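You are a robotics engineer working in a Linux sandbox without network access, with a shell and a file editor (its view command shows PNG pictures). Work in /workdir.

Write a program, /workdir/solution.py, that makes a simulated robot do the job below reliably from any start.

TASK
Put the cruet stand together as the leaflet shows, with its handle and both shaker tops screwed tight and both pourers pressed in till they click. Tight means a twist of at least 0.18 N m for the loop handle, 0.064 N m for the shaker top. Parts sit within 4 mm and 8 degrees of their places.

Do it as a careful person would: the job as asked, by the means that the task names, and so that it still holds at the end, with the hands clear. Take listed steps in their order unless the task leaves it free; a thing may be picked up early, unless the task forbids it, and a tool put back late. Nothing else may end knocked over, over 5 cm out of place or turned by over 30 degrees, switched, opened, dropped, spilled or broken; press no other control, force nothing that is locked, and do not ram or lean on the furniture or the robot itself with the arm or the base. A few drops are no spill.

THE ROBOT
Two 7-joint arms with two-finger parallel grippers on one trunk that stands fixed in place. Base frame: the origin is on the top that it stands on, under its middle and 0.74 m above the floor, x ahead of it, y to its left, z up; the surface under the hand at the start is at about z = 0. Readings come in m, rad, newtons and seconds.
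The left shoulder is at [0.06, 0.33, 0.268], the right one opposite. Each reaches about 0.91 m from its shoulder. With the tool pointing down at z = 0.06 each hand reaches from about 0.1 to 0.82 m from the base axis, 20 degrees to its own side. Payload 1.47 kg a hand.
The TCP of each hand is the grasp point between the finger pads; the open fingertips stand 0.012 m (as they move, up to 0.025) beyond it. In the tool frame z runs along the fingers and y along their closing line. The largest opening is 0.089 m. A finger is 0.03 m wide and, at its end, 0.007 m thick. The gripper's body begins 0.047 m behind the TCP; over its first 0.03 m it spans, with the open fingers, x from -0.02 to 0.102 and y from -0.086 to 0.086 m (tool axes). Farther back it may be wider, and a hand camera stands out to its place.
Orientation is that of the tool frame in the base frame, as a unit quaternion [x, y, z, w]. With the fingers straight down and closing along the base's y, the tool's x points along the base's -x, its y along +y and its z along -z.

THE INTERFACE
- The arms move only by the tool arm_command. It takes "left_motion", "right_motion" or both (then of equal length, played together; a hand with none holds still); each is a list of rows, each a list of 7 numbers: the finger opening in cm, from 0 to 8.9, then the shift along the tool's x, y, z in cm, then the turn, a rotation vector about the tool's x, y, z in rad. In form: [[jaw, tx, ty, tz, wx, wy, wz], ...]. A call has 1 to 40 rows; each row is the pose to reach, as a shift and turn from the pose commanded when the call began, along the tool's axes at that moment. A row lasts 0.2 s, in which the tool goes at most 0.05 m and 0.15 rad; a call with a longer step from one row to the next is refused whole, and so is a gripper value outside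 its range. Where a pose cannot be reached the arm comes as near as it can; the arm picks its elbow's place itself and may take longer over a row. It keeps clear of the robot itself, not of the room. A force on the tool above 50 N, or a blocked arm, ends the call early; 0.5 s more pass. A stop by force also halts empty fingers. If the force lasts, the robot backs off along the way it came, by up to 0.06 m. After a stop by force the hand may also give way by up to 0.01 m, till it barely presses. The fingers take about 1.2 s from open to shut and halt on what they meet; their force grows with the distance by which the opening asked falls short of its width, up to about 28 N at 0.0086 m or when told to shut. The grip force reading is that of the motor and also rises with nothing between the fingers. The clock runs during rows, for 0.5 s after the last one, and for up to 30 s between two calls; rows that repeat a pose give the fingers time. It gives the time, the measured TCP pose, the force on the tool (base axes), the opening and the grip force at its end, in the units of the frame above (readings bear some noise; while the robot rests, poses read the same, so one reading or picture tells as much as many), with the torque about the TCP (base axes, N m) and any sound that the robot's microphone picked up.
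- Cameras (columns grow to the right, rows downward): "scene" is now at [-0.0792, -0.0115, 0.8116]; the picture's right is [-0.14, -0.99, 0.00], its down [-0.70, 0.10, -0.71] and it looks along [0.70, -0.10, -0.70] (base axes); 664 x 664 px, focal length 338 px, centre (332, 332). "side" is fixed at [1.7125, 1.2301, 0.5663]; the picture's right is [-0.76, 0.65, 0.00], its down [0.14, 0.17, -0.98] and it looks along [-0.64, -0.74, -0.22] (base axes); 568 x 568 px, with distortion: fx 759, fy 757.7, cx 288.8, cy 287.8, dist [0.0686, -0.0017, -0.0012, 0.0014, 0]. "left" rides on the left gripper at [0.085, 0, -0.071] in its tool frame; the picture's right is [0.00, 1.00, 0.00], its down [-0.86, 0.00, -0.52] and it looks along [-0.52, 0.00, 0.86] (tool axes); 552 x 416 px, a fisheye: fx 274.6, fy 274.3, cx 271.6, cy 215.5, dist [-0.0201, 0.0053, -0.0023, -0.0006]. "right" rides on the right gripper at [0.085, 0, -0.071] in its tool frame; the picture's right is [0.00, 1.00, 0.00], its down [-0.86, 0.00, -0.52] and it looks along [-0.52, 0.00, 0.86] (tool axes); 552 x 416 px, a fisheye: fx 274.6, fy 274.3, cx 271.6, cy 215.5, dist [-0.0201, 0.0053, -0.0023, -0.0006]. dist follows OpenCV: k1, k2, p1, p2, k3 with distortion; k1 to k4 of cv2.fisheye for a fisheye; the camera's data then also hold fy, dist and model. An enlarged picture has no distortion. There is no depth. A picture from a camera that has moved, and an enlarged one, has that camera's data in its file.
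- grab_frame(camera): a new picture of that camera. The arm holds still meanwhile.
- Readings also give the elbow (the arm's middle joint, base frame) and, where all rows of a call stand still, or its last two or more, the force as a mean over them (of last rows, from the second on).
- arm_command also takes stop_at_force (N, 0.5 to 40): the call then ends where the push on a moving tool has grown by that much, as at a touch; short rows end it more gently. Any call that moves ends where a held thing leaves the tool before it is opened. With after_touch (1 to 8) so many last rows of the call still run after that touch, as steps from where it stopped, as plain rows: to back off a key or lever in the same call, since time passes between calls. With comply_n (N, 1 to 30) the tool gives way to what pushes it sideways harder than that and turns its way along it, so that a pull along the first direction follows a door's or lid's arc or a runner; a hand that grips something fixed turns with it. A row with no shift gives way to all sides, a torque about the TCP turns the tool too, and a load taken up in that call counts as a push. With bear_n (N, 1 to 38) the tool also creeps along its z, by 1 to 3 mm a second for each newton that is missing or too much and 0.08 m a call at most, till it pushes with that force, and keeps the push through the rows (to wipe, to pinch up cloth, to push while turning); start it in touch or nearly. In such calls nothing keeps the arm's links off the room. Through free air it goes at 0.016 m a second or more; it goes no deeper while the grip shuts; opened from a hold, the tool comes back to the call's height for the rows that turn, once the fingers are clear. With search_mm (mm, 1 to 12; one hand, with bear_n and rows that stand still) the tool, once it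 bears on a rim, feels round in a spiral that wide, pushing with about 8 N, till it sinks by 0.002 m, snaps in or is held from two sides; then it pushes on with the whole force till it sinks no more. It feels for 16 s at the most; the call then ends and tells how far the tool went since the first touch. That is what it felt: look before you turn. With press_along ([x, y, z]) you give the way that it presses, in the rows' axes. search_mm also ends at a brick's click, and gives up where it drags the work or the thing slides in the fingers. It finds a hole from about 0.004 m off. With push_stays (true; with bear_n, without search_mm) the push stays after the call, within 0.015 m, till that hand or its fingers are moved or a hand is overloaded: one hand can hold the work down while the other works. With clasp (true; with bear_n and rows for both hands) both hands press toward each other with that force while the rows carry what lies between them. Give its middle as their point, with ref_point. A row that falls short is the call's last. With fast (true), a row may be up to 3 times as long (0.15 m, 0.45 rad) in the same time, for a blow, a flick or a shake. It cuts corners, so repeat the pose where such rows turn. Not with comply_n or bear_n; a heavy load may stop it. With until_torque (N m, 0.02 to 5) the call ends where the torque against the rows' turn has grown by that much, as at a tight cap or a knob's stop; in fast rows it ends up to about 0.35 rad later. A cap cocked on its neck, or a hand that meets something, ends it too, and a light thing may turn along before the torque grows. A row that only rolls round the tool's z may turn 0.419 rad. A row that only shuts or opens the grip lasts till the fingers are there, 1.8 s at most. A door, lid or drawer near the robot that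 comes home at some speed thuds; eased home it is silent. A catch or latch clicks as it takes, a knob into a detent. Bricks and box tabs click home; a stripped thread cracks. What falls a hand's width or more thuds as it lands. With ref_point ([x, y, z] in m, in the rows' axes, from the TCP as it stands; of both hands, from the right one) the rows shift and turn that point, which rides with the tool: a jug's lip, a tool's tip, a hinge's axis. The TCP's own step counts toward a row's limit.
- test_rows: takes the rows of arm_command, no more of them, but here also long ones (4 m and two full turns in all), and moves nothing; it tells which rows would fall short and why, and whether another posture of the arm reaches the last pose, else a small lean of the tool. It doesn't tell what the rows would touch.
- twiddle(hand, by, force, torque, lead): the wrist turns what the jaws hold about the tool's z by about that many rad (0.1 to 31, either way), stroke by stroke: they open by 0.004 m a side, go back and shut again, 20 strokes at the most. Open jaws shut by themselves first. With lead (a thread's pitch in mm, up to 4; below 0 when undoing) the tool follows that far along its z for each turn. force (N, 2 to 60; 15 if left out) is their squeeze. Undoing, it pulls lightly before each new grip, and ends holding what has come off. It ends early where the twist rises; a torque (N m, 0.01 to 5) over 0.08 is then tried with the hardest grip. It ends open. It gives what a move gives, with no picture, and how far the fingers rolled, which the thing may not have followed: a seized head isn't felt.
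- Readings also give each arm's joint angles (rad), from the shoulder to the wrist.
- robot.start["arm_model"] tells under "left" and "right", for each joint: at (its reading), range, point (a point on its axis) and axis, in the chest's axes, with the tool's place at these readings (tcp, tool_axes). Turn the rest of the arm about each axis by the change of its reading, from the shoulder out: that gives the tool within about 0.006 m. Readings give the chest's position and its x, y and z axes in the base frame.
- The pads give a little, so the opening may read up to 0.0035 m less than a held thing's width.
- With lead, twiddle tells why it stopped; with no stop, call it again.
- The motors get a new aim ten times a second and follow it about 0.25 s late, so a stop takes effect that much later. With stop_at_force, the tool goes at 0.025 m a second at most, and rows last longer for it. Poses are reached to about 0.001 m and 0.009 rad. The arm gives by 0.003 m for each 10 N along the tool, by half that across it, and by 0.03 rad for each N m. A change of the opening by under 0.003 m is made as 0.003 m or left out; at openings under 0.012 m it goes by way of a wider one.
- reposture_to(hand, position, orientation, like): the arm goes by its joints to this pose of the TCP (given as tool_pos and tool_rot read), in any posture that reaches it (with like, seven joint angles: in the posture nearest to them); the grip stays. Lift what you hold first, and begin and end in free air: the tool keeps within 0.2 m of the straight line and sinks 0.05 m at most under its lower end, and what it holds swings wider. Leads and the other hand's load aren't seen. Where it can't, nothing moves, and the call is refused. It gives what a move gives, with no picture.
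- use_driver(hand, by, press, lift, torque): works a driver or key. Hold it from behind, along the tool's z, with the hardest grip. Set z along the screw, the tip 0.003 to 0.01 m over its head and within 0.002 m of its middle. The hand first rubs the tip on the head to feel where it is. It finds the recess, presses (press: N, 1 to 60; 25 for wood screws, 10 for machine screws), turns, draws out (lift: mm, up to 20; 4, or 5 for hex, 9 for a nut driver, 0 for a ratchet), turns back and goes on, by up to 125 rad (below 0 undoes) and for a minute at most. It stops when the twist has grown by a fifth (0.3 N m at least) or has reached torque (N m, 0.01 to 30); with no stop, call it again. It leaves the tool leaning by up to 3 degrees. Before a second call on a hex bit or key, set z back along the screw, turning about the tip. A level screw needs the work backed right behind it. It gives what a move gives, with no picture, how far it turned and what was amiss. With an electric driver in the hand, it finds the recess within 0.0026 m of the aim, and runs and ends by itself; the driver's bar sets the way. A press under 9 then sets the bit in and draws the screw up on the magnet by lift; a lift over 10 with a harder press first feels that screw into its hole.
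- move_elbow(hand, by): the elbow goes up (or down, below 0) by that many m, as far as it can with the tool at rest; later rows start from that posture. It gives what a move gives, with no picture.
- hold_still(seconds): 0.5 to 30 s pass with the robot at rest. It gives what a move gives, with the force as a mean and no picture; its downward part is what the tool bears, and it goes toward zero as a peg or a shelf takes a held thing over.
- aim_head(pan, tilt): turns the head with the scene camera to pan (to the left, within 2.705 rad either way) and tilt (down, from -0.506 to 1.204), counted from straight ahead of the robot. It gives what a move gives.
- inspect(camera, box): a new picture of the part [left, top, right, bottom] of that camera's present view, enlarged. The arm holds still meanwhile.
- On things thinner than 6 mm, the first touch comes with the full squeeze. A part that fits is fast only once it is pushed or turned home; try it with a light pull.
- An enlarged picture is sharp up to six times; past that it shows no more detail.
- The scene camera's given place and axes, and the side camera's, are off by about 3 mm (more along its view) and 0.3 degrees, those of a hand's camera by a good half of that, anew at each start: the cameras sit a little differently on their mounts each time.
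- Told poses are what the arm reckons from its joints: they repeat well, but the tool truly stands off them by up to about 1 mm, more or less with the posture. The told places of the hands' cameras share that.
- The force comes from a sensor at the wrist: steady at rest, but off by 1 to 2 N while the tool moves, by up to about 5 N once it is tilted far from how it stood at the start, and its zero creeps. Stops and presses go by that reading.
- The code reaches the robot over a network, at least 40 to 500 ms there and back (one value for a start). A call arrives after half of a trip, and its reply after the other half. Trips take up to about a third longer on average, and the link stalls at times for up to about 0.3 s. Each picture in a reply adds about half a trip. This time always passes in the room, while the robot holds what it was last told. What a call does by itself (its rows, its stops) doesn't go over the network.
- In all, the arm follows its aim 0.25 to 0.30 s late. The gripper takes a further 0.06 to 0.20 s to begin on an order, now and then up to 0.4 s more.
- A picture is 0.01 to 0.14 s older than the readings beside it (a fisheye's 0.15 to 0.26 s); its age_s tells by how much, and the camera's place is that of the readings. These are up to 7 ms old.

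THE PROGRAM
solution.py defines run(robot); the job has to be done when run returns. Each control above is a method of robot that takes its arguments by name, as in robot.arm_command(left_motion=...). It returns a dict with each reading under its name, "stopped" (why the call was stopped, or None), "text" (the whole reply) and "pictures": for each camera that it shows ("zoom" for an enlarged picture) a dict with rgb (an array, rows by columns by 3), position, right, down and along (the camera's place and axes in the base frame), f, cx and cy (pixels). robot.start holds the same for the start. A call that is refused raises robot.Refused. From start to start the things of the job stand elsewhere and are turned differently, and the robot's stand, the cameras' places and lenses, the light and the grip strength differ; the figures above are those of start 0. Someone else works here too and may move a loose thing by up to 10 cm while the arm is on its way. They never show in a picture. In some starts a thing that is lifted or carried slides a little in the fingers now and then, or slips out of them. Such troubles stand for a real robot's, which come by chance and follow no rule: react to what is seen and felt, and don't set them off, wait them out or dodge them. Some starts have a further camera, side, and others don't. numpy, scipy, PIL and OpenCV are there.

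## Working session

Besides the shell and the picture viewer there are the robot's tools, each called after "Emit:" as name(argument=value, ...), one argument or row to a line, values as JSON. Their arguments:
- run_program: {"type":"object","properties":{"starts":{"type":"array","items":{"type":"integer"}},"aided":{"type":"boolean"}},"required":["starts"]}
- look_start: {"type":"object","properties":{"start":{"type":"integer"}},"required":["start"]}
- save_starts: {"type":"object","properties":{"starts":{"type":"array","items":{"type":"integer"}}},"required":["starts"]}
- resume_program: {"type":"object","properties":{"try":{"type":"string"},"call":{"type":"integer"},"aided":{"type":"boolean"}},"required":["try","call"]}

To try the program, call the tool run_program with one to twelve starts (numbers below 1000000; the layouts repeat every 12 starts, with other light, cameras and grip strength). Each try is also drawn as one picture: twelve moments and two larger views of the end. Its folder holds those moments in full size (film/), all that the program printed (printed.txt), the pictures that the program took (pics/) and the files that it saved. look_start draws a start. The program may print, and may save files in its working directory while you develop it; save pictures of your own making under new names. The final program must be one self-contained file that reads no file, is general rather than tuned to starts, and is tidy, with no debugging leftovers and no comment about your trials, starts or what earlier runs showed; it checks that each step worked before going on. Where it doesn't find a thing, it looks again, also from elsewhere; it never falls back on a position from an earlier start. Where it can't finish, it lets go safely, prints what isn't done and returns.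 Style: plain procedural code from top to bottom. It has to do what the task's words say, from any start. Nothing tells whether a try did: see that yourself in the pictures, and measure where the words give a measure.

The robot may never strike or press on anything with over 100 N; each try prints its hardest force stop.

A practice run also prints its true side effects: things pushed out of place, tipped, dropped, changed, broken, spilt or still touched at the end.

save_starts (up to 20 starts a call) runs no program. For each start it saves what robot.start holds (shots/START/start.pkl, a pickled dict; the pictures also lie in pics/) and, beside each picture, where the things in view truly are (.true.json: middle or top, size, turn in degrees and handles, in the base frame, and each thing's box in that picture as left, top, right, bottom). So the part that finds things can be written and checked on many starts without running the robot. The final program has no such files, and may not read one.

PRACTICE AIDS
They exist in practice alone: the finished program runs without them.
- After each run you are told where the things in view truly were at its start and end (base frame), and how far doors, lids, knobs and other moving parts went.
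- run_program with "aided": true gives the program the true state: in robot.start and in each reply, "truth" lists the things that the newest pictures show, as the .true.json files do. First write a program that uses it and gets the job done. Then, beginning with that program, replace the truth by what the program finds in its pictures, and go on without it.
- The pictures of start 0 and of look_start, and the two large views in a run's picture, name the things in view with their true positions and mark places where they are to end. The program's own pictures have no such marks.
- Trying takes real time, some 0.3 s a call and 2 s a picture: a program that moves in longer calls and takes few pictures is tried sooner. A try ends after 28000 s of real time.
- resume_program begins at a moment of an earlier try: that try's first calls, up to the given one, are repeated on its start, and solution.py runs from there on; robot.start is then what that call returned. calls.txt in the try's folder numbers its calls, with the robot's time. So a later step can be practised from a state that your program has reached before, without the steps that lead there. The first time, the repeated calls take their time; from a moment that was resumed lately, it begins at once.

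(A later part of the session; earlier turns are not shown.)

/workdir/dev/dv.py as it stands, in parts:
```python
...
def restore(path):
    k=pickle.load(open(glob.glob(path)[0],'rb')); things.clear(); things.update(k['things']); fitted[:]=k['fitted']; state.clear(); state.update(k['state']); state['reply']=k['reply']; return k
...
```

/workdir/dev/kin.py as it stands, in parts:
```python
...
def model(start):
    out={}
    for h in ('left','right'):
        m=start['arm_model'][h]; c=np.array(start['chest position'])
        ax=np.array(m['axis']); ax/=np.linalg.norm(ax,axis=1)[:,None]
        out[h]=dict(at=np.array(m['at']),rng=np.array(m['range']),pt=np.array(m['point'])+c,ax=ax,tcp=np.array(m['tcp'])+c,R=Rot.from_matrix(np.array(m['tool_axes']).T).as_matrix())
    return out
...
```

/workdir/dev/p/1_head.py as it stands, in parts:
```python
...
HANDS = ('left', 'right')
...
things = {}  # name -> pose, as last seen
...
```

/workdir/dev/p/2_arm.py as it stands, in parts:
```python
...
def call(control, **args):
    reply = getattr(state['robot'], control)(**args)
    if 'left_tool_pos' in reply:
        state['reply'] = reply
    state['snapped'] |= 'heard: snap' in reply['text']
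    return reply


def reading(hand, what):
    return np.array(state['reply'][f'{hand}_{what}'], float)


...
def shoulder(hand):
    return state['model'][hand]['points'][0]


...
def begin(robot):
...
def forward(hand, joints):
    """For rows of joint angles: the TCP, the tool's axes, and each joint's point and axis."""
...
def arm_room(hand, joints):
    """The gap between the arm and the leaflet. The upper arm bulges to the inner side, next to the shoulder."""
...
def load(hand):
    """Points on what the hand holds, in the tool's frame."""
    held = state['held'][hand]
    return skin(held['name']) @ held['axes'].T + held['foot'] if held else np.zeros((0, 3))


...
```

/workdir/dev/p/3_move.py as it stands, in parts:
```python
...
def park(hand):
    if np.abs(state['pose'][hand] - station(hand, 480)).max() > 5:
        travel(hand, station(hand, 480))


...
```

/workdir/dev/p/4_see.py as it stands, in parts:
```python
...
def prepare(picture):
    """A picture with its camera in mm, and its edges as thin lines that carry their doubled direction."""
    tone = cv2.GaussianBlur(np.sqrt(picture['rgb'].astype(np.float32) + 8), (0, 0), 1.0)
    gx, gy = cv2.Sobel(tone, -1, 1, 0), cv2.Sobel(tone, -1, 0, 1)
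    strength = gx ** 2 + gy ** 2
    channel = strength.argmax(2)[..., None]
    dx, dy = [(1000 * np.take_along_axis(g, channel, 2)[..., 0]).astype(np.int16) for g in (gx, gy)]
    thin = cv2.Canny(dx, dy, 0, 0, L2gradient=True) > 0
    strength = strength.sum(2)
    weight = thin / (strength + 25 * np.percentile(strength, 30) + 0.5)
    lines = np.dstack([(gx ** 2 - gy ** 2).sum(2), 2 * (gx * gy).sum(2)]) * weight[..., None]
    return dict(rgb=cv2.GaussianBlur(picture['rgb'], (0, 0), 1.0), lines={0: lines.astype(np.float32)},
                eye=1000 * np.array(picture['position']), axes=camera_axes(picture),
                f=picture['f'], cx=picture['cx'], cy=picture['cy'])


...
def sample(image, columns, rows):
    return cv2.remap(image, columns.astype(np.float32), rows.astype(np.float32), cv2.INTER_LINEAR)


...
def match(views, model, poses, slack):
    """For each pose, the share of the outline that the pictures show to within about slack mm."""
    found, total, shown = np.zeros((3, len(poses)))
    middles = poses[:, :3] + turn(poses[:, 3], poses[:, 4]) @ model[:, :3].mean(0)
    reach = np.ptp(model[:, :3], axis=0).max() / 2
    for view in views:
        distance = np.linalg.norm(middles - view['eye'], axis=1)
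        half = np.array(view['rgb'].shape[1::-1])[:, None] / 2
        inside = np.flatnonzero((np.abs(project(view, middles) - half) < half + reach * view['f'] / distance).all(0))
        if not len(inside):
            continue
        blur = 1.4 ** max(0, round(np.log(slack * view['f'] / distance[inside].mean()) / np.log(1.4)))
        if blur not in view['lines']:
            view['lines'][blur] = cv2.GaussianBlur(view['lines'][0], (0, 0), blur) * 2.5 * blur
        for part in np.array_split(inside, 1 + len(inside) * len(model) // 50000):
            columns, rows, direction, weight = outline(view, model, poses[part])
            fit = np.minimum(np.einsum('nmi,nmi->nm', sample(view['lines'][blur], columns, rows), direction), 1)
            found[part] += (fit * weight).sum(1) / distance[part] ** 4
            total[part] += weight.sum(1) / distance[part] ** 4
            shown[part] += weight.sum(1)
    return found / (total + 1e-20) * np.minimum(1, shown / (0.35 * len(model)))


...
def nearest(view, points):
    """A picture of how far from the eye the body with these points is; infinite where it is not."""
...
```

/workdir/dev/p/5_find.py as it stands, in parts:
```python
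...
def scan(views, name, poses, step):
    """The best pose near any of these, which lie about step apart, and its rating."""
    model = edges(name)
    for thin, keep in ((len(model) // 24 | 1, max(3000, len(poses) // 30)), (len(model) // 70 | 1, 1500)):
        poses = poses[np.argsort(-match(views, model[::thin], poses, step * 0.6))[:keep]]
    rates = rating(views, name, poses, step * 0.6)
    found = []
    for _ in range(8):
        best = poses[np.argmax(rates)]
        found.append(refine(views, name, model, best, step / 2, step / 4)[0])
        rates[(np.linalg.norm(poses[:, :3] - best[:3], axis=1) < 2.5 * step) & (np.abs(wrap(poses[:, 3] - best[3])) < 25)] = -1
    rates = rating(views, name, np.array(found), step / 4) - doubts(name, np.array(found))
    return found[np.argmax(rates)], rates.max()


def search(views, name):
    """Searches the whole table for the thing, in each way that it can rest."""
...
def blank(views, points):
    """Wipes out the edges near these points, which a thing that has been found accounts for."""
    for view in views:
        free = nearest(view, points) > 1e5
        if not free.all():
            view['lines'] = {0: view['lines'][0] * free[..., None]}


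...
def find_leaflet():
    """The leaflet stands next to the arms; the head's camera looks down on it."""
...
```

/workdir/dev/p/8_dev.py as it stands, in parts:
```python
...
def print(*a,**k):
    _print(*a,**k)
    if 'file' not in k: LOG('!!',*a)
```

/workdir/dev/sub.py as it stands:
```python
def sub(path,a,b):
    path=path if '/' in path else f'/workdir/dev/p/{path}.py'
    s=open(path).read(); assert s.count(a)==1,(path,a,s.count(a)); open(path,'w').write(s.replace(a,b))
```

```bash
cd /workdir; cp -r dev/p dev/old4; python3 - <<'EOF'
exec(open('/workdir/dev/sub.py').read())
sub('4_see',"lines={0: lines.astype(np.float32)},","lines=lines.astype(np.float32), blur=0,")
sub('4_see',"""        if blur not in view['lines']:
            view['lines'][blur] = cv2.GaussianBlur(view['lines'][0], (0, 0), blur) * 2.5 * blur
""","""        if blur != view['blur']:
            view.update(blur=blur, blurred=cv2.GaussianBlur(view['lines'], (0, 0), blur) * 2.5 * blur)
""")
sub('4_see',"sample(view['lines'][blur], columns, rows)","sample(view['blurred'], columns, rows)")
sub('5_find',"""        free = nearest(view, points) > 1e5
        if not free.all():
            view['lines'] = {0: view['lines'][0] * free[..., None]}
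""","""        view['lines'][nearest(view, points) < 1e5] = view['blur'] = 0
""")
sub('5_find',"""        poses = poses[np.argsort(-match(views, model[::thin], poses, step * 0.6))[:keep]]
""","""        rates = [match(views, model[::thin], part, step * 0.6) for part in np.array_split(poses, 1 + len(poses) // 80000)]
        poses = poses[np.argsort(-np.concatenate(rates))[:keep]]
""")
EOF
sed -i "s/,sum(len(v\['lines'\]) for v in views)//" dev/mem.py
python3 dev/mem.py runs/034_start3/s002.pkl & python3 dev/mem.py runs/034_start10/s002.pkl > /tmp/o2; wait; cat /tmp/o2
```

```text
start (91, 90)
views (193, 197) (552, 552, 3)
tray 1 [502.8, -519.5, 0.0, 180.8, 0.0] 0.92 (256, 256) 4.6 
tray 2 [544.0, 173.5, 0.0, 0.0, 0.0] 0.89 (256, 261) 4.4 
dish [522.6, -133.6, 0.0, 0.0, 0.0] 0.87 (238, 261) 0.8 ERR [0.6, -1.6, 0.0] true yaw 4 tilt 0
carrier [440.6, -501.9, 4.0, 90.8, 0.0] 0.74 (259, 282) 6.0 ERR [1.2, -1.7, 0.0] true yaw 91 tilt 0
oil [603.0, -443.8, 4.0, 0.0, 0.0] 0.67 (259, 282) 2.3 ERR [2.0, -0.8, 0.0] true yaw 91 tilt 0
vinegar [445.5, 104.0, 4.0, 0.0, 0.0] 0.59 (260, 282) 2.1 ERR [-1.5, -1.0, 0.0] true yaw 90 tilt 0
pepper [604.2, -524.2, 4.0, 0.0, 0.0] 0.72 (260, 282) 1.6 ERR [2.2, -1.2, 0.0] true yaw 91 tilt 0
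salt [545.2, 103.5, 4.0, 0.0, 0.0] 0.73 (260, 282) 1.9 ERR [-1.8, -1.5, 0.0] true yaw 90 tilt 0
socket 1 [445.5, 248.2, 4.0, 0.0, 0.0] 0.88 (260, 282) 0.7 
socket 2 [525.5, 248.5, 4.0, 0.0, 0.0] 0.84 (260, 282) 0.7 
handle [545.8, -600.2, 4.0, -1.5, 0.0] 0.56 (269, 306) 11.5 ERR [2.8, -1.2, 0.0] true yaw 181 tilt 0
top 1 [482.0, 336.5, 0.0, 0.0, 0.0] 0.79 (269, 306) 1.5 ERR [-2.0, -1.5, 0.0] true yaw -84 tilt 0
top 2 [597.0, 202.5, 4.0, 0.0, 0.0] 0.61 (269, 306) 2.1 ERR [-2.0, -1.5, 0.0] true yaw -80 tilt 0
holder [635.5, 98.8, 4.0, 0.0, 0.0] 0.55 (269, 306) 1.8 ERR [-1.5, -1.2, 0.0] true yaw 90 tilt 0
pourer 1 [471.3, 158.2, 16.0, 144.0, 90.0] 0.62 (269, 306) 12.1 ERR [-1.5, -1.0, 0.0] true yaw 150 tilt 90
pourer 2 [539.0, 215.4, 16.0, 274.9, 90.0] 0.58 (269, 306) 12.3 ERR [-1.7, -1.5, 0.0] true yaw -87 tilt 90
[] 66.809131332
start (91, 91)
views (195, 197) (552, 552, 3)
tray 1 [545.5, -479.0, 0.0, 170.3, 0.0] 0.88 (243, 256) 4.6 
tray 2 [556.8, 170.5, 0.0, -3.0, 0.0] 0.79 (250, 256) 4.3 
dish [637.0, -95.0, 0.0, 0.0, 0.0] 0.8 (243, 256) 1.0 ERR [0.0, 1.0, 0.0] true yaw 179 tilt 0
carrier [489.7, -449.4, 4.0, 80.2, 0.0] 0.86 (257, 282) 7.2 ERR [0.1, 1.1, 0.0] true yaw 80 tilt 0
oil [659.2, -422.8, 4.0, 0.0, 0.0] 0.7 (263, 282) 1.7 ERR [0.2, 1.2, 0.0] true yaw 80 tilt 0
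vinegar [457.0, 107.2, 4.0, 0.0, 0.0] 0.59 (263, 282) 2.1 ERR [1.0, -1.8, 0.0] true yaw 87 tilt 0
pepper [645.8, -501.5, 4.0, 0.0, 0.0] 0.75 (263, 282) 1.5 ERR [-0.2, 1.5, 0.0] true yaw 80 tilt 0
salt [556.5, 102.2, 4.0, 0.0, 0.0] 0.7 (263, 282) 1.6 ERR [0.5, -1.8, 0.0] true yaw 87 tilt 0
socket 1 [543.8, 247.8, 4.0, 0.0, 0.0] 0.69 (263, 282) 0.7 
socket 2 [464.2, 251.8, 4.0, 0.0, 0.0] 0.68 (263, 282) 0.7 
handle [573.8, -566.2, 4.0, 172.1, 0.0] 0.56 (272, 310) 11.9 ERR [-0.2, -0.2, 0.0] true yaw 170 tilt 0
top 1 [582.8, 152.0, 4.0, 0.0, 0.0] 0.57 (272, 310) 2.0 ERR [-0.2, -2.0, 0.0] true yaw 40 tilt 0
top 2 [663.2, 188.0, 4.0, 0.0, 0.0] 0.53 (272, 310) 1.5 ERR [-0.8, -2.0, 0.0] true yaw 177 tilt 0
holder [646.0, 92.8, 4.0, 0.0, 0.0] 0.42 (272, 310) 15.1 ERR [0.0, -2.2, 0.0] true yaw 87 tilt 0
pourer 1 [532.1, 144.0, 16.0, 144.4, 90.0] 0.54 (272, 310) 12.2 ERR [0.2, -2.3, 0.0] true yaw 151 tilt 90
pourer 2 [447.7, 245.3, 16.0, 295.5, 90.0] 0.45 (272, 310) 12.8 ERR [0.3, -3.1, 0.0] true yaw -68 tilt 90
[] 81.543118068
```

```bash
cd /workdir; for s in 1 2 5 6 8 9 11; do echo "--- $s"; grep -E 'FEEL|!!|leant|SURVEY' runs/034_start$s/log.txt | cut -c1-170; tail -1 runs/034_start$s/calls.txt | cut -c1-80; done
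```

```text
--- 1
   SURVEY s002 missing [] 94 s
!! Mishap: the salt is not where it should be.
   SURVEY s043 missing [] 3 s
!! Mishap: the pourer 2 has slipped out of the fingers.
   SURVEY s103 missing [] 13 s
!! The cruet stand is together.
647 1354.0 s arm_command
--- 2
   SURVEY s002 missing [] 92 s
   FEEL calls 2 [-0.1, -0.4, 0.5]
   FEEL calls 6 [-0.8, -0.5, 0.6]
!! The cruet stand is together.
590 1227.0 s arm_command
--- 5
   SURVEY s002 missing [] 81 s
!! The cruet stand is together.
623 1246.9 s arm_command
--- 6
   SURVEY s002 missing [] 89 s
!! Mishap: the carrier is not where it should be.
   SURVEY s017 missing [] 8 s
#388 785 travel<grasp l [607.1, 337.9, 93.9, 40.0, 30.0] F[0.2, 0.3, -0.5] T0.01 w43.7 [-0.3, 0.8, 0.3, 1.3, 0.1, 1.5, -2.6] the left upper arm leant on something, up to 
!! The cruet stand is together.
634 1269.4 s arm_command
--- 8
   SURVEY s002 missing [] 106 s
   FEEL calls 12 [1.4, 0.5, -0.2]
!! The cruet stand is together.
582 1201.4 s arm_command
--- 9
   SURVEY s002 missing [] 108 s
   FEEL calls 73 [2.7, -2.2, 5.4]
   FEEL calls 10 [-2.0, 0.4, 5.2]
!! The cruet stand is together.
685 1404.0 s arm_command
--- 11
   SURVEY s002 missing [] 76 s
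   FEEL calls 7 [0.4, 0.7, 2.7]
#361 773 travel<deliver l [409.5, 14.0, 121.3, 170.0, 30.0] F[-0.1, 0.0, -0.2] T0.0 w31.8 [0.1, 0.0, 0.7, 2.5, -1.0, 0.3, 1.5] the left upper arm leant on something, up t
!! Mishap: the vinegar has slipped out of the fingers.
   SURVEY s084 missing [] 2 s
   FEEL calls 4 [-0.5, 0.4, 0.1]
!! The cruet stand is together.
649 1350.2 s arm_command
```

```bash
cd /workdir; for s in 1 2 5 6 8 9 11; do echo "--- $s"; grep -E '^#' runs/034_start$s/log.txt | sed -E 's/^#[0-9]+ [0-9]+ ([a-z_<]+) [lr] \[[^]]*\] F\[[^]]*\] T[-0-9.e]+ w[-0-9.]+ ?(\[[^]]*\])?/\1/' | grep -E ' [A-Za-z]' | sed -E 's/[0-9.]+/N/g' | cut -c1-200| sort | uniq -c | sort -rn | head -30; done 2>&1 | cut -c1-220 | awk '{$1=""; print}' | sort | uniq -c | sort -rn | head -60
```

```text
      7  push<fit_pourerheard: snap
      7  lower<lowerstopped in row N (right hand): TOUCH
      7  lower<lowerstopped in row N (left hand): TOUCH
      7  fit_top<attemptstopped in row N (left hand): TORQUE
      7  fit_handle<attemptstopped in row N (right hand): TORQUE
      3  feel_for_seat<feel_for_seatstopped in row N (right hand): TOUCH
      3  feel_for_seat<feel_for_seatstopped in row N (left hand): TOUCH
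      2  fit_pourer<attemptstopped in row N (left hand): the held thing left the tool
      2  deliver<insertstopped in row N (left hand): TOUCH
      1  travel<put_down stopped in row N (left hand): the held thing left the tool
      1  travel<grasp the left upper arm leant on something, up to N N
      1  travel<deliver the left upper arm leant on something, up to N N
      1  travel<deliver stopped in row N (left hand): the held thing left the tool
      1  deliver<insertstopped in row N (right hand): TOUCH
      1  9
      1  8
      1  6
      1  5
      1  2
      1  11
      1  1
```

```bash
cd /workdir; grep -B3 -A2 leant runs/034_start6/log.txt | cut -c1-260; echo; grep -B3 -A2 leant runs/034_start11/log.txt | cut -c1-260; echo; grep -h leaflet runs/034_start6/log.txt runs/034_start11/log.txt | head; grep -c leant runs/03[0-4]*/log.txt
```

```text
#385 776 straighten<travel l [541.9, 44.1, 260.0, -129.9, -30.2] F[0.3, 0.2, -0.6] T-0.01 w43.7 [0.6, 0.4, -0.3, 1.4, 0.6, 1.5, 1.0]
#386 778 straighten<travel l [541.8, 44.0, 260.1, -130.0, -30.2] F[0.5, 0.1, -0.5] T-0.03 w43.7 [0.3, 0.4, 0.0, 1.4, 0.5, 1.5, 1.1]
#387 784 travel<grasp l [604.5, 326.4, 93.8, 47.7, 27.7] F[0.6, 0.0, -0.4] T-0.04 w43.7 [-0.3, 0.7, 0.3, 1.5, 0.2, 1.4, -2.5]
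#388 785 travel<grasp l [607.1, 337.9, 93.9, 40.0, 30.0] F[0.2, 0.3, -0.5] T0.01 w43.7 [-0.3, 0.8, 0.3, 1.3, 0.1, 1.5, -2.6] the left upper arm leant on something, up to 4 N
   LOOK k065 top 2 [607.4, 337.1, 4.0, 0.0, 0.0] rate 0.53 moved 1.2 ERR [0.4, 0.1, 0.0] true yaw -64 tilt 0
   LOOK k066 top 2 [606.9, 336.8, 22.0, 0.0, 180.0] rate 0.37 moved 1.5 ERR [-0.1, -0.2, 0.0] true yaw -64 tilt 0

#358 762 grasp<insert l [400.1, 363.9, 68.1, 119.6, 29.8] F[0.4, -1.0, -0.2] T0.0 w44.0
#359 765 grasp<insert l [400.4, 364.4, 33.5, 120.1, 30.1] F[0.6, -0.7, 0.0] T-0.01 w44.0
#360 767 set_jaws<grasp l [400.2, 364.4, 33.5, 120.1, 30.1] F[0.5, -0.6, 0.0] T-0.01 w31.8
#361 773 travel<deliver l [409.5, 14.0, 121.3, 170.0, 30.0] F[-0.1, 0.0, -0.2] T0.0 w31.8 [0.1, 0.0, 0.7, 2.5, -1.0, 0.3, 1.5] the left upper arm leant on something, up to 4 N
   INHAND k066 top 2 shift [0.0, -0.0, 0.5] rate 0.70 ERR [-1.3, 0.0, 0.3] true yaw 7 tilt 0
   LOOK k067 pepper [446.0, 8.2, 6.0, 19.0, 0.0] rate 0.78 moved 1.5 ERR [-1.0, -0.8, 0.0] true yaw -49 tilt 0

       leaflet [169.0, 3.5, 0.0, -2.6, 0.0] 
       leaflet [169.0, 3.5, 0.0, -2.6, 0.0] 
       leaflet [162.5, 16.5, 0.0, -1.8, 0.0] 
       leaflet [162.5, 16.5, 0.0, -1.8, 0.0] 
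runs/030_start4/log.txt:0
runs/031_start4/log.txt:0
runs/032_start0/log.txt:0
runs/032_start4/log.txt:0
runs/032_start7/log.txt:0
runs/033_start0/log.txt:0
runs/034_start1/log.txt:0
runs/034_start10/log.txt:0
runs/034_start11/log.txt:1
runs/034_start2/log.txt:0
runs/034_start3/log.txt:0
runs/034_start5/log.txt:0
runs/034_start6/log.txt:1
runs/034_start8/log.txt:0
runs/034_start9/log.txt:0
```

```bash
cd /workdir; grep -n -B75 'FEEL calls 73' runs/034_start9/log.txt | grep -v 'feel_for_seat<feel_for_seat . .* w[0-9.]*$' | cut -c1-200 | head -70; grep -n -B95 'FEEL calls 73' runs/034_start9/log.txt | head -22 | cut -c1-200
```

```text
387-#346 724 lower<lower l [452.6, -61.3, 96.7, -9.9, -29.8] F[0.1, -0.1, 0.9] T0.0 w31.3 stopped in row 14 (left hand): TOUCH
388-   LOWER short 4.8 aside [0.3, -0.0]
390-#348 727 feel_for_seat<feel_for_seat l [452.3, -61.1, 96.3, -9.9, -30.2] F[0.2, 0.1, 0.5] T0.0 w31.3 stopped in row 5 (left hand): TOUCH
392-#350 731 feel_for_seat<feel_for_seat l [452.1, -61.3, 96.7, -10.4, -29.8] F[0.4, -0.6, 1.0] T0.01 w31.3 stopped in row 4 (left hand): TOUCH
394-#352 734 feel_for_seat<feel_for_seat l [452.3, -61.8, 96.3, -10.0, -30.2] F[0.0, 0.3, 0.6] T-0.01 w31.3 stopped in row 5 (left hand): TOUCH
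396-#354 738 feel_for_seat<feel_for_seat l [453.0, -60.6, 96.4, -9.9, -29.8] F[-0.1, 0.4, 0.8] T-0.01 w31.3 stopped in row 5 (left hand): TOUCH
398-#356 742 feel_for_seat<feel_for_seat l [451.6, -61.0, 96.4, -9.9, -30.3] F[0.2, 0.2, 0.8] T0.0 w31.3 stopped in row 5 (left hand): TOUCH
400-#358 745 feel_for_seat<feel_for_seat l [452.8, -62.3, 96.7, -9.9, -29.7] F[0.2, 0.0, 0.7] T0.0 w31.3 stopped in row 4 (left hand): TOUCH
402-#360 749 feel_for_seat<feel_for_seat l [452.7, -60.2, 96.3, -9.9, -30.3] F[0.5, -1.2, 0.8] T-0.02 w31.3 stopped in row 5 (left hand): TOUCH
404-#362 752 feel_for_seat<feel_for_seat l [451.7, -62.0, 96.5, -10.4, -29.8] F[0.5, 0.1, 0.8] T0.0 w31.3 stopped in row 4 (left hand): TOUCH
406-#364 756 feel_for_seat<feel_for_seat l [454.1, -60.6, 96.4, -9.8, -29.9] F[0.4, 0.1, 0.7] T-0.01 w31.3 stopped in row 5 (left hand): TOUCH
408-#366 760 feel_for_seat<feel_for_seat l [450.7, -61.2, 96.5, -9.8, -30.1] F[0.8, -0.1, 1.2] T0.01 w31.3 stopped in row 4 (left hand): TOUCH
410-#368 763 feel_for_seat<feel_for_seat l [452.5, -62.5, 96.2, -10.3, -30.2] F[0.1, 0.5, 0.4] T-0.01 w31.3 stopped in row 4 (left hand): TOUCH
412-#370 767 feel_for_seat<feel_for_seat l [453.1, -59.9, 96.1, -9.8, -29.9] F[0.1, -0.9, 0.6] T-0.02 w31.3 stopped in row 5 (left hand): TOUCH
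414-#372 771 feel_for_seat<feel_for_seat l [451.2, -61.8, 96.4, -10.3, -30.0] F[0.5, 0.4, 0.9] T-0.01 w31.3 stopped in row 4 (left hand): TOUCH
416-#374 775 feel_for_seat<feel_for_seat l [453.7, -61.5, 96.4, -9.9, -30.0] F[0.3, 0.0, 0.7] T0.01 w31.3 stopped in row 4 (left hand): TOUCH
418-#376 778 feel_for_seat<feel_for_seat l [451.8, -60.3, 96.2, -9.8, -30.2] F[1.0, -0.6, 0.8] T0.01 w31.3 stopped in row 4 (left hand): TOUCH
420-#378 782 feel_for_seat<feel_for_seat l [452.2, -62.8, 96.6, -10.1, -30.0] F[0.6, 0.1, 0.6] T0.01 w31.3 stopped in row 5 (left hand): TOUCH
422-#380 786 feel_for_seat<feel_for_seat l [453.9, -60.4, 96.3, -10.1, -29.7] F[0.0, 0.1, 0.7] T-0.01 w31.3 stopped in row 5 (left hand): TOUCH
424-#382 790 feel_for_seat<feel_for_seat l [450.7, -60.9, 96.6, -10.0, -30.4] F[1.0, 0.2, 1.3] T-0.03 w31.3 stopped in row 5 (left hand): TOUCH
426-#384 794 feel_for_seat<feel_for_seat l [453.1, -62.5, 96.5, -10.1, -29.8] F[0.0, 0.5, 0.5] T-0.03 w31.3 stopped in row 5 (left hand): TOUCH
428-#386 798 feel_for_seat<feel_for_seat l [452.8, -59.5, 96.3, -9.9, -29.9] F[0.4, -0.9, 0.8] T-0.01 w31.3 stopped in row 6 (left hand): TOUCH
430-#388 802 feel_for_seat<feel_for_seat l [451.5, -62.5, 96.6, -10.1, -29.9] F[1.2, 0.8, 0.9] T-0.02 w31.3 stopped in row 5 (left hand): TOUCH
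432-#390 806 feel_for_seat<feel_for_seat l [453.8, -61.6, 96.4, -10.0, -29.9] F[-0.3, 0.3, 0.7] T-0.01 w31.3 stopped in row 5 (left hand): TOUCH
434-#392 810 feel_for_seat<feel_for_seat l [451.0, -59.9, 96.5, -10.1, -30.2] F[0.8, -0.2, 1.1] T-0.02 w31.3 stopped in row 5 (left hand): TOUCH
437-#395 815 feel_for_seat<feel_for_seat l [453.3, -62.6, 96.5, -9.9, -29.7] F[-0.1, 0.9, 0.3] T0.0 w31.3 stopped in row 5 (left hand): TOUCH
440-#398 820 feel_for_seat<feel_for_seat l [453.6, -59.7, 96.5, -9.9, -30.0] F[-0.2, -2.2, 0.0] T0.0 w31.3 stopped in row 5 (left hand): TOUCH
443-#401 826 feel_for_seat<feel_for_seat l [449.8, -61.2, 96.8, -9.9, -30.1] F[2.8, 0.6, 0.5] T0.0 w31.3 stopped in row 5 (left hand): TOUCH
446-#404 832 feel_for_seat<feel_for_seat l [455.0, -63.3, 97.1, -10.7, -30.0] F[-0.7, 1.8, 0.8] T-0.01 w31.3 stopped in row 5 (left hand): TOUCH
449-#407 837 feel_for_seat<feel_for_seat l [450.4, -58.8, 97.3, -10.2, -29.7] F[1.3, -2.3, 0.1] T-0.01 w31.3 stopped in row 5 (left hand): TOUCH
452-#410 843 feel_for_seat<feel_for_seat l [451.8, -63.0, 96.8, -10.1, -30.1] F[-0.3, 3.3, 0.3] T0.01 w31.3 stopped in row 5 (left hand): TOUCH
455-#413 848 feel_for_seat<feel_for_seat l [455.1, -60.9, 96.7, -9.7, -30.3] F[-0.5, -0.9, 0.6] T0.01 w31.3 stopped in row 5 (left hand): TOUCH
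458-#416 853 feel_for_seat<feel_for_seat l [449.1, -60.1, 97.3, -10.0, -30.1] F[1.6, -1.0, 0.9] T-0.01 w31.3 stopped in row 4 (left hand): TOUCH
461-#419 859 feel_for_seat<feel_for_seat l [454.6, -63.8, 97.3, -10.0, -29.7] F[-0.7, 3.0, 0.9] T-0.03 w31.3 stopped in row 5 (left hand): TOUCH
462:   FEEL calls 73 [2.7, -2.2, 5.4]
367-#330 688 release<fit_top l [543.2, -47.9, 147.2, 50.2, 29.8] F[-0.3, -0.9, 0.1] T-0.03 w43.5
368-   LOOK k057 top 1 [545.1, -47.8, 56.2, 50.0, 0.0] rate 0.85 moved 2.4 ERR [0.1, 0.2, 0.2] true yaw -127 tilt 0
369-== STEP fit_top ('top 2',) a058 after call 331
370-   GRASP left [581.8, 180.0, 33.7, 160.0, -30.0] gap 22.3 opening 44
371-#332 692 straighten<travel l [543.3, -47.6, 259.8, 50.2, 29.8] F[-0.2, -0.7, 0.2] T-0.02 w43.5 [-0.0, 0.7, 0.8, 1.2, 0.1, 1.4, -1.6]
372-#333 694 straighten<travel l [543.2, -47.6, 260.3, 50.3, 29.8] F[-0.1, -0.9, 0.0] T-0.04 w43.5 [0.4, 0.6, 0.1, 1.2, 0.5, 1.5, -1.8]
373-#334 699 travel<grasp l [581.6, 179.9, 93.7, 159.9, -29.9] F[0.1, -0.7, -0.1] T-0.05 w43.5 [0.5, 0.9, -0.3, 1.1, 0.2, 1.7, -0.2]
374-   LOOK k059 top 2 [579.4, 179.6, 4.0, 0.0, 0.0] rate 0.48 moved 2.4 ERR [-0.6, -0.4, 0.0] true yaw 35 tilt 0
375-   LOOK k060 top 2 [584.5, 178.6, 22.0, 0.0, 180.0] rate 0.38 moved 3.1 ERR [4.5, -1.4, 0.0] true yaw 35 tilt 0
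376-#336 701 grasp<insert l [579.1, 179.8, 89.0, 159.8, -29.8] F[-0.2, -0.6, 0.0] T-0.05 w43.5
377-   LOOK k061 top 2 [579.2, 179.5, 4.0, 0.0, 0.0] rate 0.46 moved 0.2 ERR [-0.8, -0.5, 0.0] true yaw 35 tilt 0
378-   LOOK k062 top 2 [584.1, 178.5, 22.0, 0.0, 180.0] rate 0.36 moved 4.9 ERR [4.1, -1.5, 0.0] true yaw 35 tilt 0
379-#338 704 grasp<insert l [579.1, 179.6, 68.2, 159.9, -30.1] F[0.0, -0.4, 0.0] T-0.03 w43.5
380-#339 706 grasp<insert l [579.0, 179.3, 33.7, 159.9, -30.1] F[0.2, -0.4, 0.1] T-0.02 w43.5
381-#340 708 set_jaws<grasp l [579.1, 179.2, 33.9, 159.9, -30.1] F[0.1, -0.7, 0.3] T-0.04 w31.3
382-#341 715 travel<deliver l [450.6, -59.9, 202.3, -10.0, -30.2] F[0.4, 0.0, 0.2] T-0.01 w31.3 [0.8, 0.1, 0.0, 2.2, -0.6, 0.6, -2.0]
383-#342 717 travel<deliver l [450.6, -61.0, 200.0, -9.9, -29.6] F[0.3, 0.0, 0.6] T0.0 w31.3 [0.8, 0.1, 0.0, 2.2, -0.6, 0.6, -2.0]
384-   INHAND k063 top 2 shift [-0.0, 0.6, -0.4] rate 0.23 ERR [0.4, 0.8, 0.7] true yaw -134 tilt 1
385-   LOOK k064 pepper [452.2, -61.2, 6.0, -0.2, 0.0] rate 0.65 moved 2.3 ERR [0.2, -0.2, 0.0] true yaw -74 tilt 0
386-#345 720 lower<lower l [452.3, -61.2, 111.5, -9.9, -29.6] F[0.3, 0.0, 0.5] T0.0 w31.3
387-#346 724 lower<lower l [452.6, -61.3, 96.7, -9.9, -29.8] F[0.1, -0.1, 0.9] T0.0 w31.3 stopped in row 14 (left hand): TOUCH
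388-   LOWER short 4.8 aside [0.3, -0.0]
```

```bash
cd /workdir; grep -h -c leant runs/*/log.txt | paste -sd' '; grep leant runs/*/log.txt runs/*/printed.txt | cut -c1-260 | tail -30; cat > /tmp/t.py <<'EOF'
exec(open('/workdir/dev/dv.py').read())
for f in ('runs/034_start6/k065.pkl','runs/034_start11/k066.pkl','runs/034_start11/k065.pkl','runs/034_start11/k064.pkl'):
    try: k=restore(f)
    except Exception as e: print(f,e); continue
    j=reading('left','joint angles'); print(f,j,arm_room('left',j[None]),things['leaflet'],reading('left','elbow'),shoulder('left'))
EOF
python3 /tmp/t.py
```

```text
0 0 0 0 0 0 0 0 0 0 0 0 0 0 0 0 0 0 0 0 0 0 0 0 1 0 0 0 1 0 0
runs/034_start11/log.txt:#361 773 travel<deliver l [409.5, 14.0, 121.3, 170.0, 30.0] F[-0.1, 0.0, -0.2] T0.0 w31.8 [0.1, 0.0, 0.7, 2.5, -1.0, 0.3, 1.5] the left upper arm leant on something, up to 4 N
runs/034_start6/log.txt:#388 785 travel<grasp l [607.1, 337.9, 93.9, 40.0, 30.0] F[0.2, 0.3, -0.5] T0.01 w43.7 [-0.3, 0.8, 0.3, 1.3, 0.1, 1.5, -2.6] the left upper arm leant on something, up to 4 N
runs/026_start10/printed.txt:275 travel<take r [645.1, -502.2, 126.8, 149.9, -20.1] F[1.3, 0.4, 0.7] T0.04 w43.6 g0 the right upper arm leant on something, up to 18 N
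runs/026_start10/printed.txt:276 travel<take r [646.8, -503.6, 128.7, 150.3, -20.2] F[1.3, 0.4, 0.4] T0.03 w43.6 g0 the right upper arm leant on something, up to 20 N
runs/026_start10/printed.txt:277 take<fill_ring r [646.7, -503.6, 104.3, 150.3, -20.0] F[1.0, 0.6, 0.7] T0.03 w43.6 g0 the right upper arm leant on something, up to 23 N
runs/026_start10/printed.txt:278 take<fill_ring r [645.7, -502.9, 101.4, 149.7, -20.0] F[1.0, 0.5, 0.8] T0.04 w43.6 g0 the right upper arm leant on something, up to 20 N
runs/026_start10/printed.txt:280 take<fill_ring r [646.7, -503.0, 68.3, 149.8, -19.8] F[1.0, 0.4, 0.7] T0.03 w43.6 g0 the right upper arm leant on something, up to 28 N
runs/026_start10/printed.txt:282 set_jaws<take r [646.6, -502.5, 68.9, 149.9, -20.1] F[0.3, 0.8, 1.6] T0.03 w32.0 g28 the right upper arm leant on something, up to 30 N
runs/026_start10/printed.txt:284 travel<fill_ring r [644.8, -501.9, 203.6, 149.8, -19.8] F[1.1, 0.6, -0.7] T0.04 w32.0 g28 the right upper arm leant on something, up to 66 N hardest press of base, trunk or arm so far: 65 N
runs/026_start11/printed.txt:411 fit_top<run l [543.2, 43.8, 90.9, 159.8, -29.9] F[-1.6, -0.3, 11.0] T0.01 w31.4 g28 the left upper arm leant on something, up to 7 N
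runs/026_start11/printed.txt:412 fit_top<run l [542.3, 44.2, 91.3, 159.8, -30.1] F[1.3, -2.7, -1.4] T0.02 w31.4 g28 the left upper arm leant on something, up to 5 N
runs/026_start11/printed.txt:414 set_jaws<fit_top l [542.2, 45.4, 91.5, 159.8, -30.1] F[0.6, -0.3, -0.1] T0.01 w40.3 g0 the left upper arm leant on something, up to 6 N
runs/026_start11/printed.txt:882 travel<fit_pourer l [562.7, 25.4, 170.4, -150.0, -44.9] F[1.6, -1.1, -0.2] T-0.18 w23.7 g28 the left upper arm leant on something, up to 16 N
runs/026_start11/printed.txt:883 travel<fit_pourer l [563.3, 25.5, 168.8, -150.0, -45.0] F[1.3, -1.0, 0.2] T-0.15 w23.7 g28 the left upper arm leant on something, up to 14 N
runs/026_start11/printed.txt:885 seat<fit_pourer l [563.7, 26.1, 155.1, -150.0, -45.1] F[1.5, -1.3, 0.4] T-0.19 w23.7 g28 the left upper arm leant on something, up to 17 N
runs/026_start11/printed.txt:887 seat<fit_pourer l [562.6, 25.3, 144.1, -150.0, -45.1] F[1.0, -1.5, 1.2] T-0.14 w23.7 g28 the left upper arm leant on something, up to 15 N stopped in row 6 (left hand): the force on the tool changed by as much as was asked; the
runs/026_start11/printed.txt:895 travel<fit_pourer l [547.3, 17.6, 209.4, 149.9, -0.1] F[0.1, -0.5, -0.2] T0.01 w11.5 g0 the left upper arm leant on something, up to 14 N
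runs/026_start7/printed.txt:724 travel<take l [412.2, 446.8, 212.4, -80.6, 45.0] F[0.8, 0.7, 1.3] T0.09 w33.9 g0 the left upper arm leant on something, up to 13 N
runs/026_start7/printed.txt:730 take<fit_pourer l [410.0, 445.8, 33.6, -80.1, 44.9] F[0.8, 1.1, 1.3] T0.1 w33.9 g0 the left upper arm leant on something, up to 7 N
runs/034_start6/k065.pkl [-0.31  0.79  0.26  1.31  0.11  1.5  -2.56] [17.5] [169.    3.5   0.   -2.6   0. ] [0.3  0.39 0.44] [ 60.  330.  267.9]
runs/034_start11/k066.pkl [ 0.09  0.01  0.66  2.49 -1.    0.34  1.49] [28.11] [162.5  16.5   0.   -1.8   0. ] [0.1  0.29 0.56] [ 60.1 330.  268.1]
runs/034_start11/k065.pkl [-0.18 -0.18 -0.14  2.74  0.87  0.66 -2.09] [24.39] [162.5  16.5   0.   -1.8   0. ] [0.06 0.34 0.57] [ 60.1 330.  268.1]
runs/034_start11/k064.pkl [-0.18 -0.18 -0.14  2.74  0.87  0.66 -2.09] [24.39] [162.5  16.5   0.   -1.8   0. ] [0.06 0.34 0.57] [ 60.1 330.  268.1]
```

View /workdir/runs/034_start6/film.png

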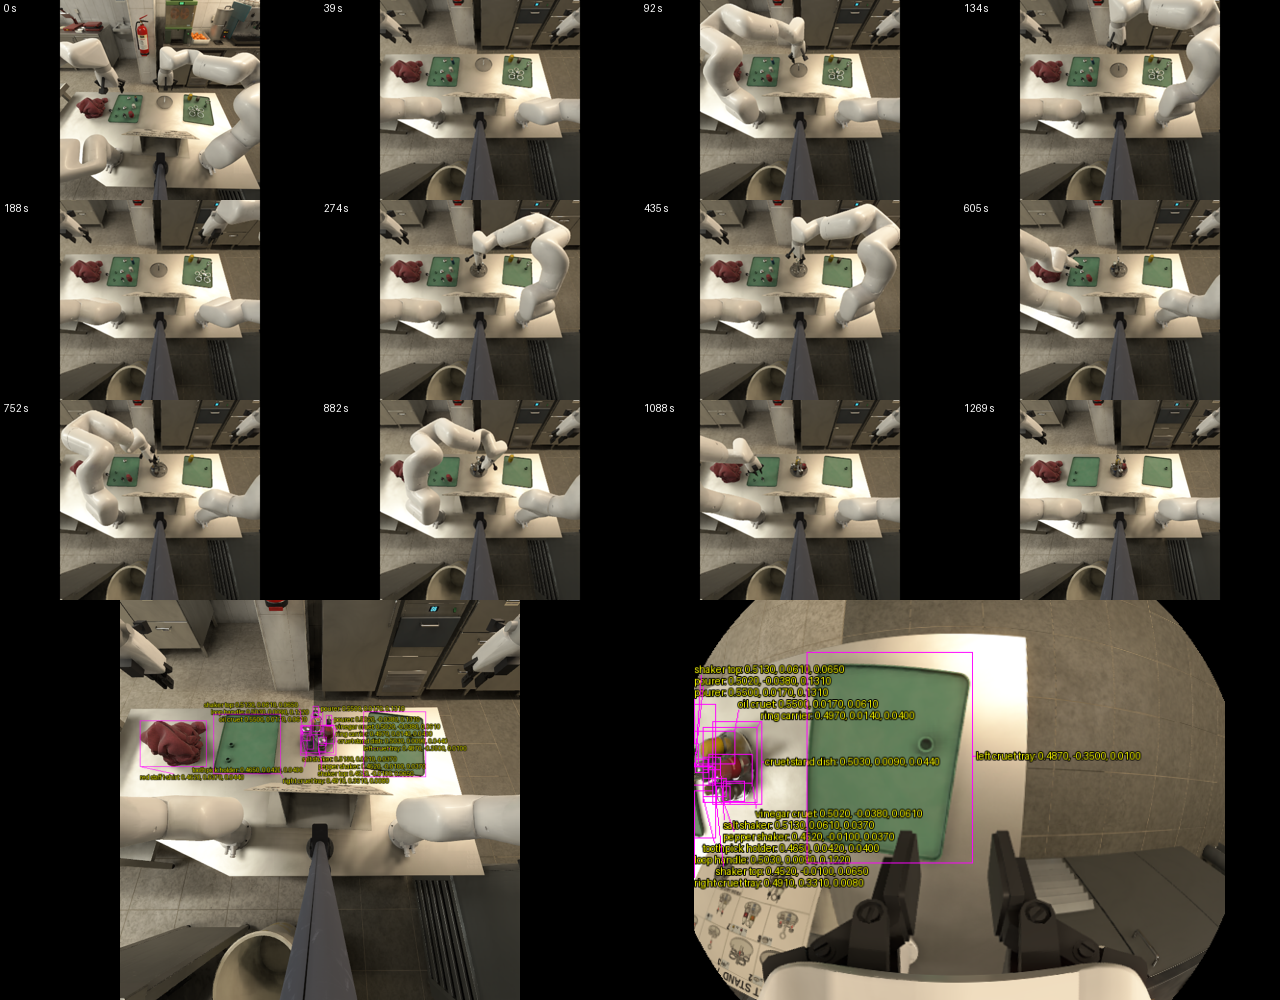

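```bash
cd /workdir; python3 - <<'EOF'
import json,glob
for s in range(12):
    for f in sorted(glob.glob(f'shots/{s}/pics/*scene*.true.json')+glob.glob(f'shots/{s}/*scene*.true.json'))[:1]:
        d=json.load(open(f)); d=d if isinstance(d,list) else d.get('things',d)
        print(s,[{k:v for k,v in t.items() if k!='box'} for t in d if 'leaf' in t['name']] or [t['name'] for t in d][:30] if s==0 else [t['name'] for t in d if 'cruet' not in t['name'] and 'shaker' not in t['name']])
EOF
grep -h -m1 leaflet runs/03[24]*/log.txt; cat dev/mkresume.py; python3 - <<'EOF'
import pickle,numpy as np
np.set_printoptions(precision=3,suppress=True)
s=pickle.load(open('/workdir/shots/0/start.pkl','rb'))
for h in ('left','right'):
    for k,v in s['arm_model'][h].items(): print(h,k,np.array(v).tolist())
EOF
```

```text
0 [{'name': 'cruet leaflet', 'centre': [0.222, -0.08, 0.133], 'size': [0.42, 0.193, 0.265], 'yaw': 88.0, 'tilt': 0, 'foot_top_z': [0.0, 0.265]}]
1 ['ring carrier', 'toothpick holder', 'loop handle', 'pourer', 'pourer']
2 ['ring carrier', 'toothpick holder', 'loop handle', 'pourer', 'pourer', 'red staff t-shirt']
3 ['ring carrier', 'toothpick holder', 'loop handle', 'pourer', 'pourer']
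4 ['ring carrier', 'toothpick holder', 'loop handle', 'pourer', 'pourer']
5 ['ring carrier', 'toothpick holder', 'loop handle', 'pourer', 'pourer', 'red staff t-shirt']
6 ['ring carrier', 'toothpick holder', 'loop handle', 'pourer', 'pourer']
7 ['ring carrier', 'toothpick holder', 'loop handle', 'pourer', 'pourer']
8 ['ring carrier', 'toothpick holder', 'loop handle', 'pourer', 'pourer', 'red staff t-shirt']
9 ['ring carrier', 'toothpick holder', 'loop handle', 'pourer', 'pourer', 'red staff t-shirt']
10 ['ring carrier', 'toothpick holder', 'loop handle', 'pourer', 'pourer', 'red staff t-shirt']
11 ['ring carrier', 'toothpick holder', 'loop handle', 'pourer', 'pourer']
       leaflet [223.0, -84.5, 0.0, -1.2, 0.0] 
       leaflet [212.0, -267.0, 0.0, 1.6, 0.0] 
       leaflet [167.0, -4.5, 0.0, 3.6, 0.0] 
       leaflet [169.0, 4.5, 0.0, -0.8, 0.0] 
       leaflet [162.5, 16.5, 0.0, -1.8, 0.0] 
       leaflet [229.5, -58.5, 0.0, 0.2, 0.0] 
       leaflet [226.0, -41.5, 0.0, -4.0, 0.0] 
       leaflet [169.0, 3.5, 0.0, -2.6, 0.0] 
       leaflet [223.0, -30.5, 0.0, 9.4, 0.0] 
       leaflet [228.5, -38.0, 0.0, 8.4, 0.0] 
"""usage: mkresume.py RUN aNNN [experiment.py]  -> dev/p/9_resume.py; prints the call number"""
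import sys,pickle,base64,zlib,re
run,tag=sys.argv[1:3]
raw=open(f'/workdir/runs/{run}/{tag}.pkl','rb').read(); k=pickle.loads(raw)
line=[l for l in open(f'/workdir/runs/{run}/log.txt') if l.startswith('== STEP') and f' {tag} ' in l][0]
step,args=re.match(r'== STEP (\w+) (\(.*\)) a',line).groups()
out=f'''

import base64,zlib
SAVED=pickle.loads(zlib.decompress(base64.b64decode({base64.b64encode(zlib.compress(raw))!r})))
def begin(robot):
    things.clear(); things.update(SAVED['things']); fitted[:]=SAVED['fitted']; state.update(SAVED['state']); state.update(robot=robot,reply=SAVED['reply']); DEV['calls']=SAVED['calls']
    patch_state()
def patch_state(): pass
while not (STEPS[0][1].__name__=={step!r} and tuple(STEPS[0][2:])=={args}): del STEPS[0]
'''
if len(sys.argv)>3: out+=open(sys.argv[3]).read()
open('/workdir/dev/p/9_resume.py','w').write(out); print('call',k['calls'],step,args)
left at [1.38178, -0.40404, -0.85032, 2.178, -0.3166, 1.25262, -2.46632]
left range [[-3.05433, 3.05433], [-2.02458, 2.05949], [-3.05433, 3.05433], [-0.05236, 3.15905], [-3.05433, 3.05433], [-1.65806, 3.10669], [-3.05433, 3.05433]]
left point [[0.06, 0.33, 0.0], [0.06, 0.33, 0.0], [0.0384, 0.4432, 0.2694], [0.0831, 0.4193, 0.2831], [0.3702, 0.2204, 0.2463], [0.3702, 0.2204, 0.2463], [0.4296, 0.1729, 0.1494]]
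left axis [[0.0, 0.0, -1.0], [0.9822, 0.1878, 0.0], [0.0739, -0.3862, -0.9195], [0.5181, 0.8026, -0.2955], [-0.7419, 0.5937, 0.3117], [0.6249, 0.7807, 0.0004], [-0.0013, 0.0005, 1.0]]
left slides [False, False, False, False, False, False, False]
left tcp [0.4298, 0.1728, -0.0004]
left tool_axes [[-1.0, -0.0003, -0.0013], [-0.0003, 1.0, -0.0005], [0.0013, -0.0005, -1.0]]
right at [1.08664, -0.49934, -0.42691, 2.15967, -0.20124, 1.44531, -2.40855]
right range [[-3.05433, 3.05433], [-2.02458, 2.05949], [-3.05433, 3.05433], [-0.05236, 3.15905], [-3.05433, 3.05433], [-1.65806, 3.10669], [-3.05433, 3.05433]]
right point [[0.06, -0.33, 0.0], [0.06, -0.33, 0.0], [-0.0053, -0.4542, 0.2573], [0.0335, -0.4272, 0.2801], [0.3036, -0.2052, 0.3126], [0.3036, -0.2052, 0.3126], [0.3601, -0.1544, 0.2156]]
right axis [[0.0, 0.0, 1.0], [-0.885, 0.4655, 0.0], [-0.2229, -0.4238, 0.8779], [-0.6364, 0.7454, 0.1982], [0.7379, 0.6632, -0.1251], [-0.6685, 0.7437, 0.0], [0.0, 0.0, -1.0]]
right slides [False, False, False, False, False, False, False]
right tcp [0.3601, -0.1544, 0.0658]
right tool_axes [[-1.0, 0.0008, 0.0], [0.0008, 1.0, 0.0], [0.0, 0.0, -1.0]]
```

```bash
cd /workdir; cat > dev/exp_arm.py <<'EOF'

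import re,pickle
def run(robot):
    begin(robot)
    find_leaflet(); print('leaflet',things['leaflet'])
    data=[]
    def go(hand,face,j1):
        side=1 if hand=='left' else -1
        j=np.array([[-side*np.radians(face),j1,0,max(0.55,1.45-j1),0,0.6,0]])
        tcp,tool,_,_=forward(hand,j)
        try: r=call('reposture_to',hand=hand,position=(tcp[0]/1000).tolist(),orientation=Rotation.from_matrix(tool[0]).as_quat().tolist(),like=j[0].tolist())
        except robot.Refused as e:
            print('refused',hand,face,j1,tcp.round(),e); return None
        m=re.search(r'the [a-z ]* leant on something, up to (\d+) N',r['text'])
        q=reading(hand,'joint angles'); data.append((hand,q,int(m.group(1)) if m else 0))
        if m: print(hand,face,round(j1,2),q,m.group(0),arm_room(hand,q[None]).round(1),flush=True)
        return bool(m)
    for hand in HANDS: park(hand)
    for hand in HANDS:
        side=1 if hand=='left' else -1
        go(hand,side*20,0)
        for face in (20,30,45,10,0,-15,-30,-45,-60):
            go(hand,side*face,-0.3)
            j1=-0.3
            while j1<1.15:
                q=np.array([[-np.radians(face),j1,0,1.2,0,0.6,0]])
                j1+=0.15 if arm_room(hand,q)[0]>40 else 0.05
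                if go(hand,side*face,j1) is not False: break
            go(hand,side*face,max(j1-0.4,-0.3)); go(hand,side*face,-0.3)
        go(hand,side*-20,0); go(hand,side*20,0)
    pickle.dump((things['leaflet'],data),open('arm.pkl','wb'))
EOF
cat dev/p/1_head.py dev/p/2_arm.py dev/p/3_move.py dev/p/4_see.py dev/p/5_find.py dev/exp_arm.py > solution.py
cat > /tmp/t.py <<'EOF'
exec(open('/workdir/dev/dv.py').read())
k=restore('runs/034_start11/k066.pkl')
for hand in HANDS:
  for face in (0,30):
    for j1 in (-0.3,0,0.5,0.9,1.15):
        side=1 if hand=='left' else -1
        j=np.array([[-side*np.radians(face),j1,0,max(0.55,1.45-j1),0,0.6,0]])
        tcp,tool,p,_=forward(hand,j); print(hand,face,j1,tcp[0].round(),tool[0][:,2].round(2),p[0,3].round(),arm_room(hand,j).round())
EOF
python3 /tmp/t.py
```

```text
left 0 -0.3 [608. 330. 635.] [ 0.89  0.   -0.46] [ 24. 330. 564.] [35.]
left 0 0 [697. 330. 633.] [ 0.89  0.   -0.46] [113. 330. 561.] [25.]
left 0 0.5 [831. 330. 572.] [ 0.89  0.   -0.46] [247. 330. 500.] [8.]
left 0 0.9 [907. 330. 481.] [ 0.89  0.   -0.46] [322. 330. 409.] [-7.]
left 0 1.15 [933. 330. 265.] [ 0.75  0.   -0.67] [349. 330. 340.] [-14.]
left 30 -0.3 [535. 604. 635.] [ 0.77  0.44 -0.46] [ 29. 312. 564.] [16.]
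left 30 0 [612. 649. 633.] [ 0.77  0.44 -0.46] [106. 356. 561.] [16.]
left 30 0.5 [728. 716. 572.] [ 0.77  0.44 -0.46] [222. 423. 500.] [17.]
left 30 0.9 [794. 753. 481.] [ 0.77  0.44 -0.46] [287. 461. 409.] [17.]
left 30 1.15 [816. 767. 265.] [ 0.65  0.37 -0.67] [310. 474. 340.] [17.]
right 0 -0.3 [ 608. -330.  635.] [ 0.89 -0.   -0.46] [  24. -330.  564.] [48.]
right 0 0 [ 697. -330.  633.] [ 0.89 -0.   -0.46] [ 113. -330.  561.] [42.]
right 0 0.5 [ 831. -330.  572.] [ 0.89 -0.   -0.46] [ 247. -330.  500.] [31.]
right 0 0.9 [ 907. -330.  481.] [ 0.89 -0.   -0.46] [ 322. -330.  409.] [23.]
right 0 1.15 [ 933. -330.  265.] [ 0.75 -0.   -0.67] [ 349. -330.  340.] [19.]
right 30 -0.3 [535. -56. 635.] [ 0.77  0.44 -0.46] [  29. -348.  564.] [73.]
right 30 0 [612. -11. 633.] [ 0.77  0.44 -0.46] [ 106. -304.  561.] [61.]
right 30 0.5 [728.  56. 572.] [ 0.77  0.44 -0.46] [ 222. -237.  500.] [36.]
right 30 0.9 [794.  93. 481.] [ 0.77  0.44 -0.46] [ 287. -199.  409.] [13.]
right 30 1.15 [816. 107. 265.] [ 0.65  0.37 -0.67] [ 310. -186.  340.] [-4.]
```

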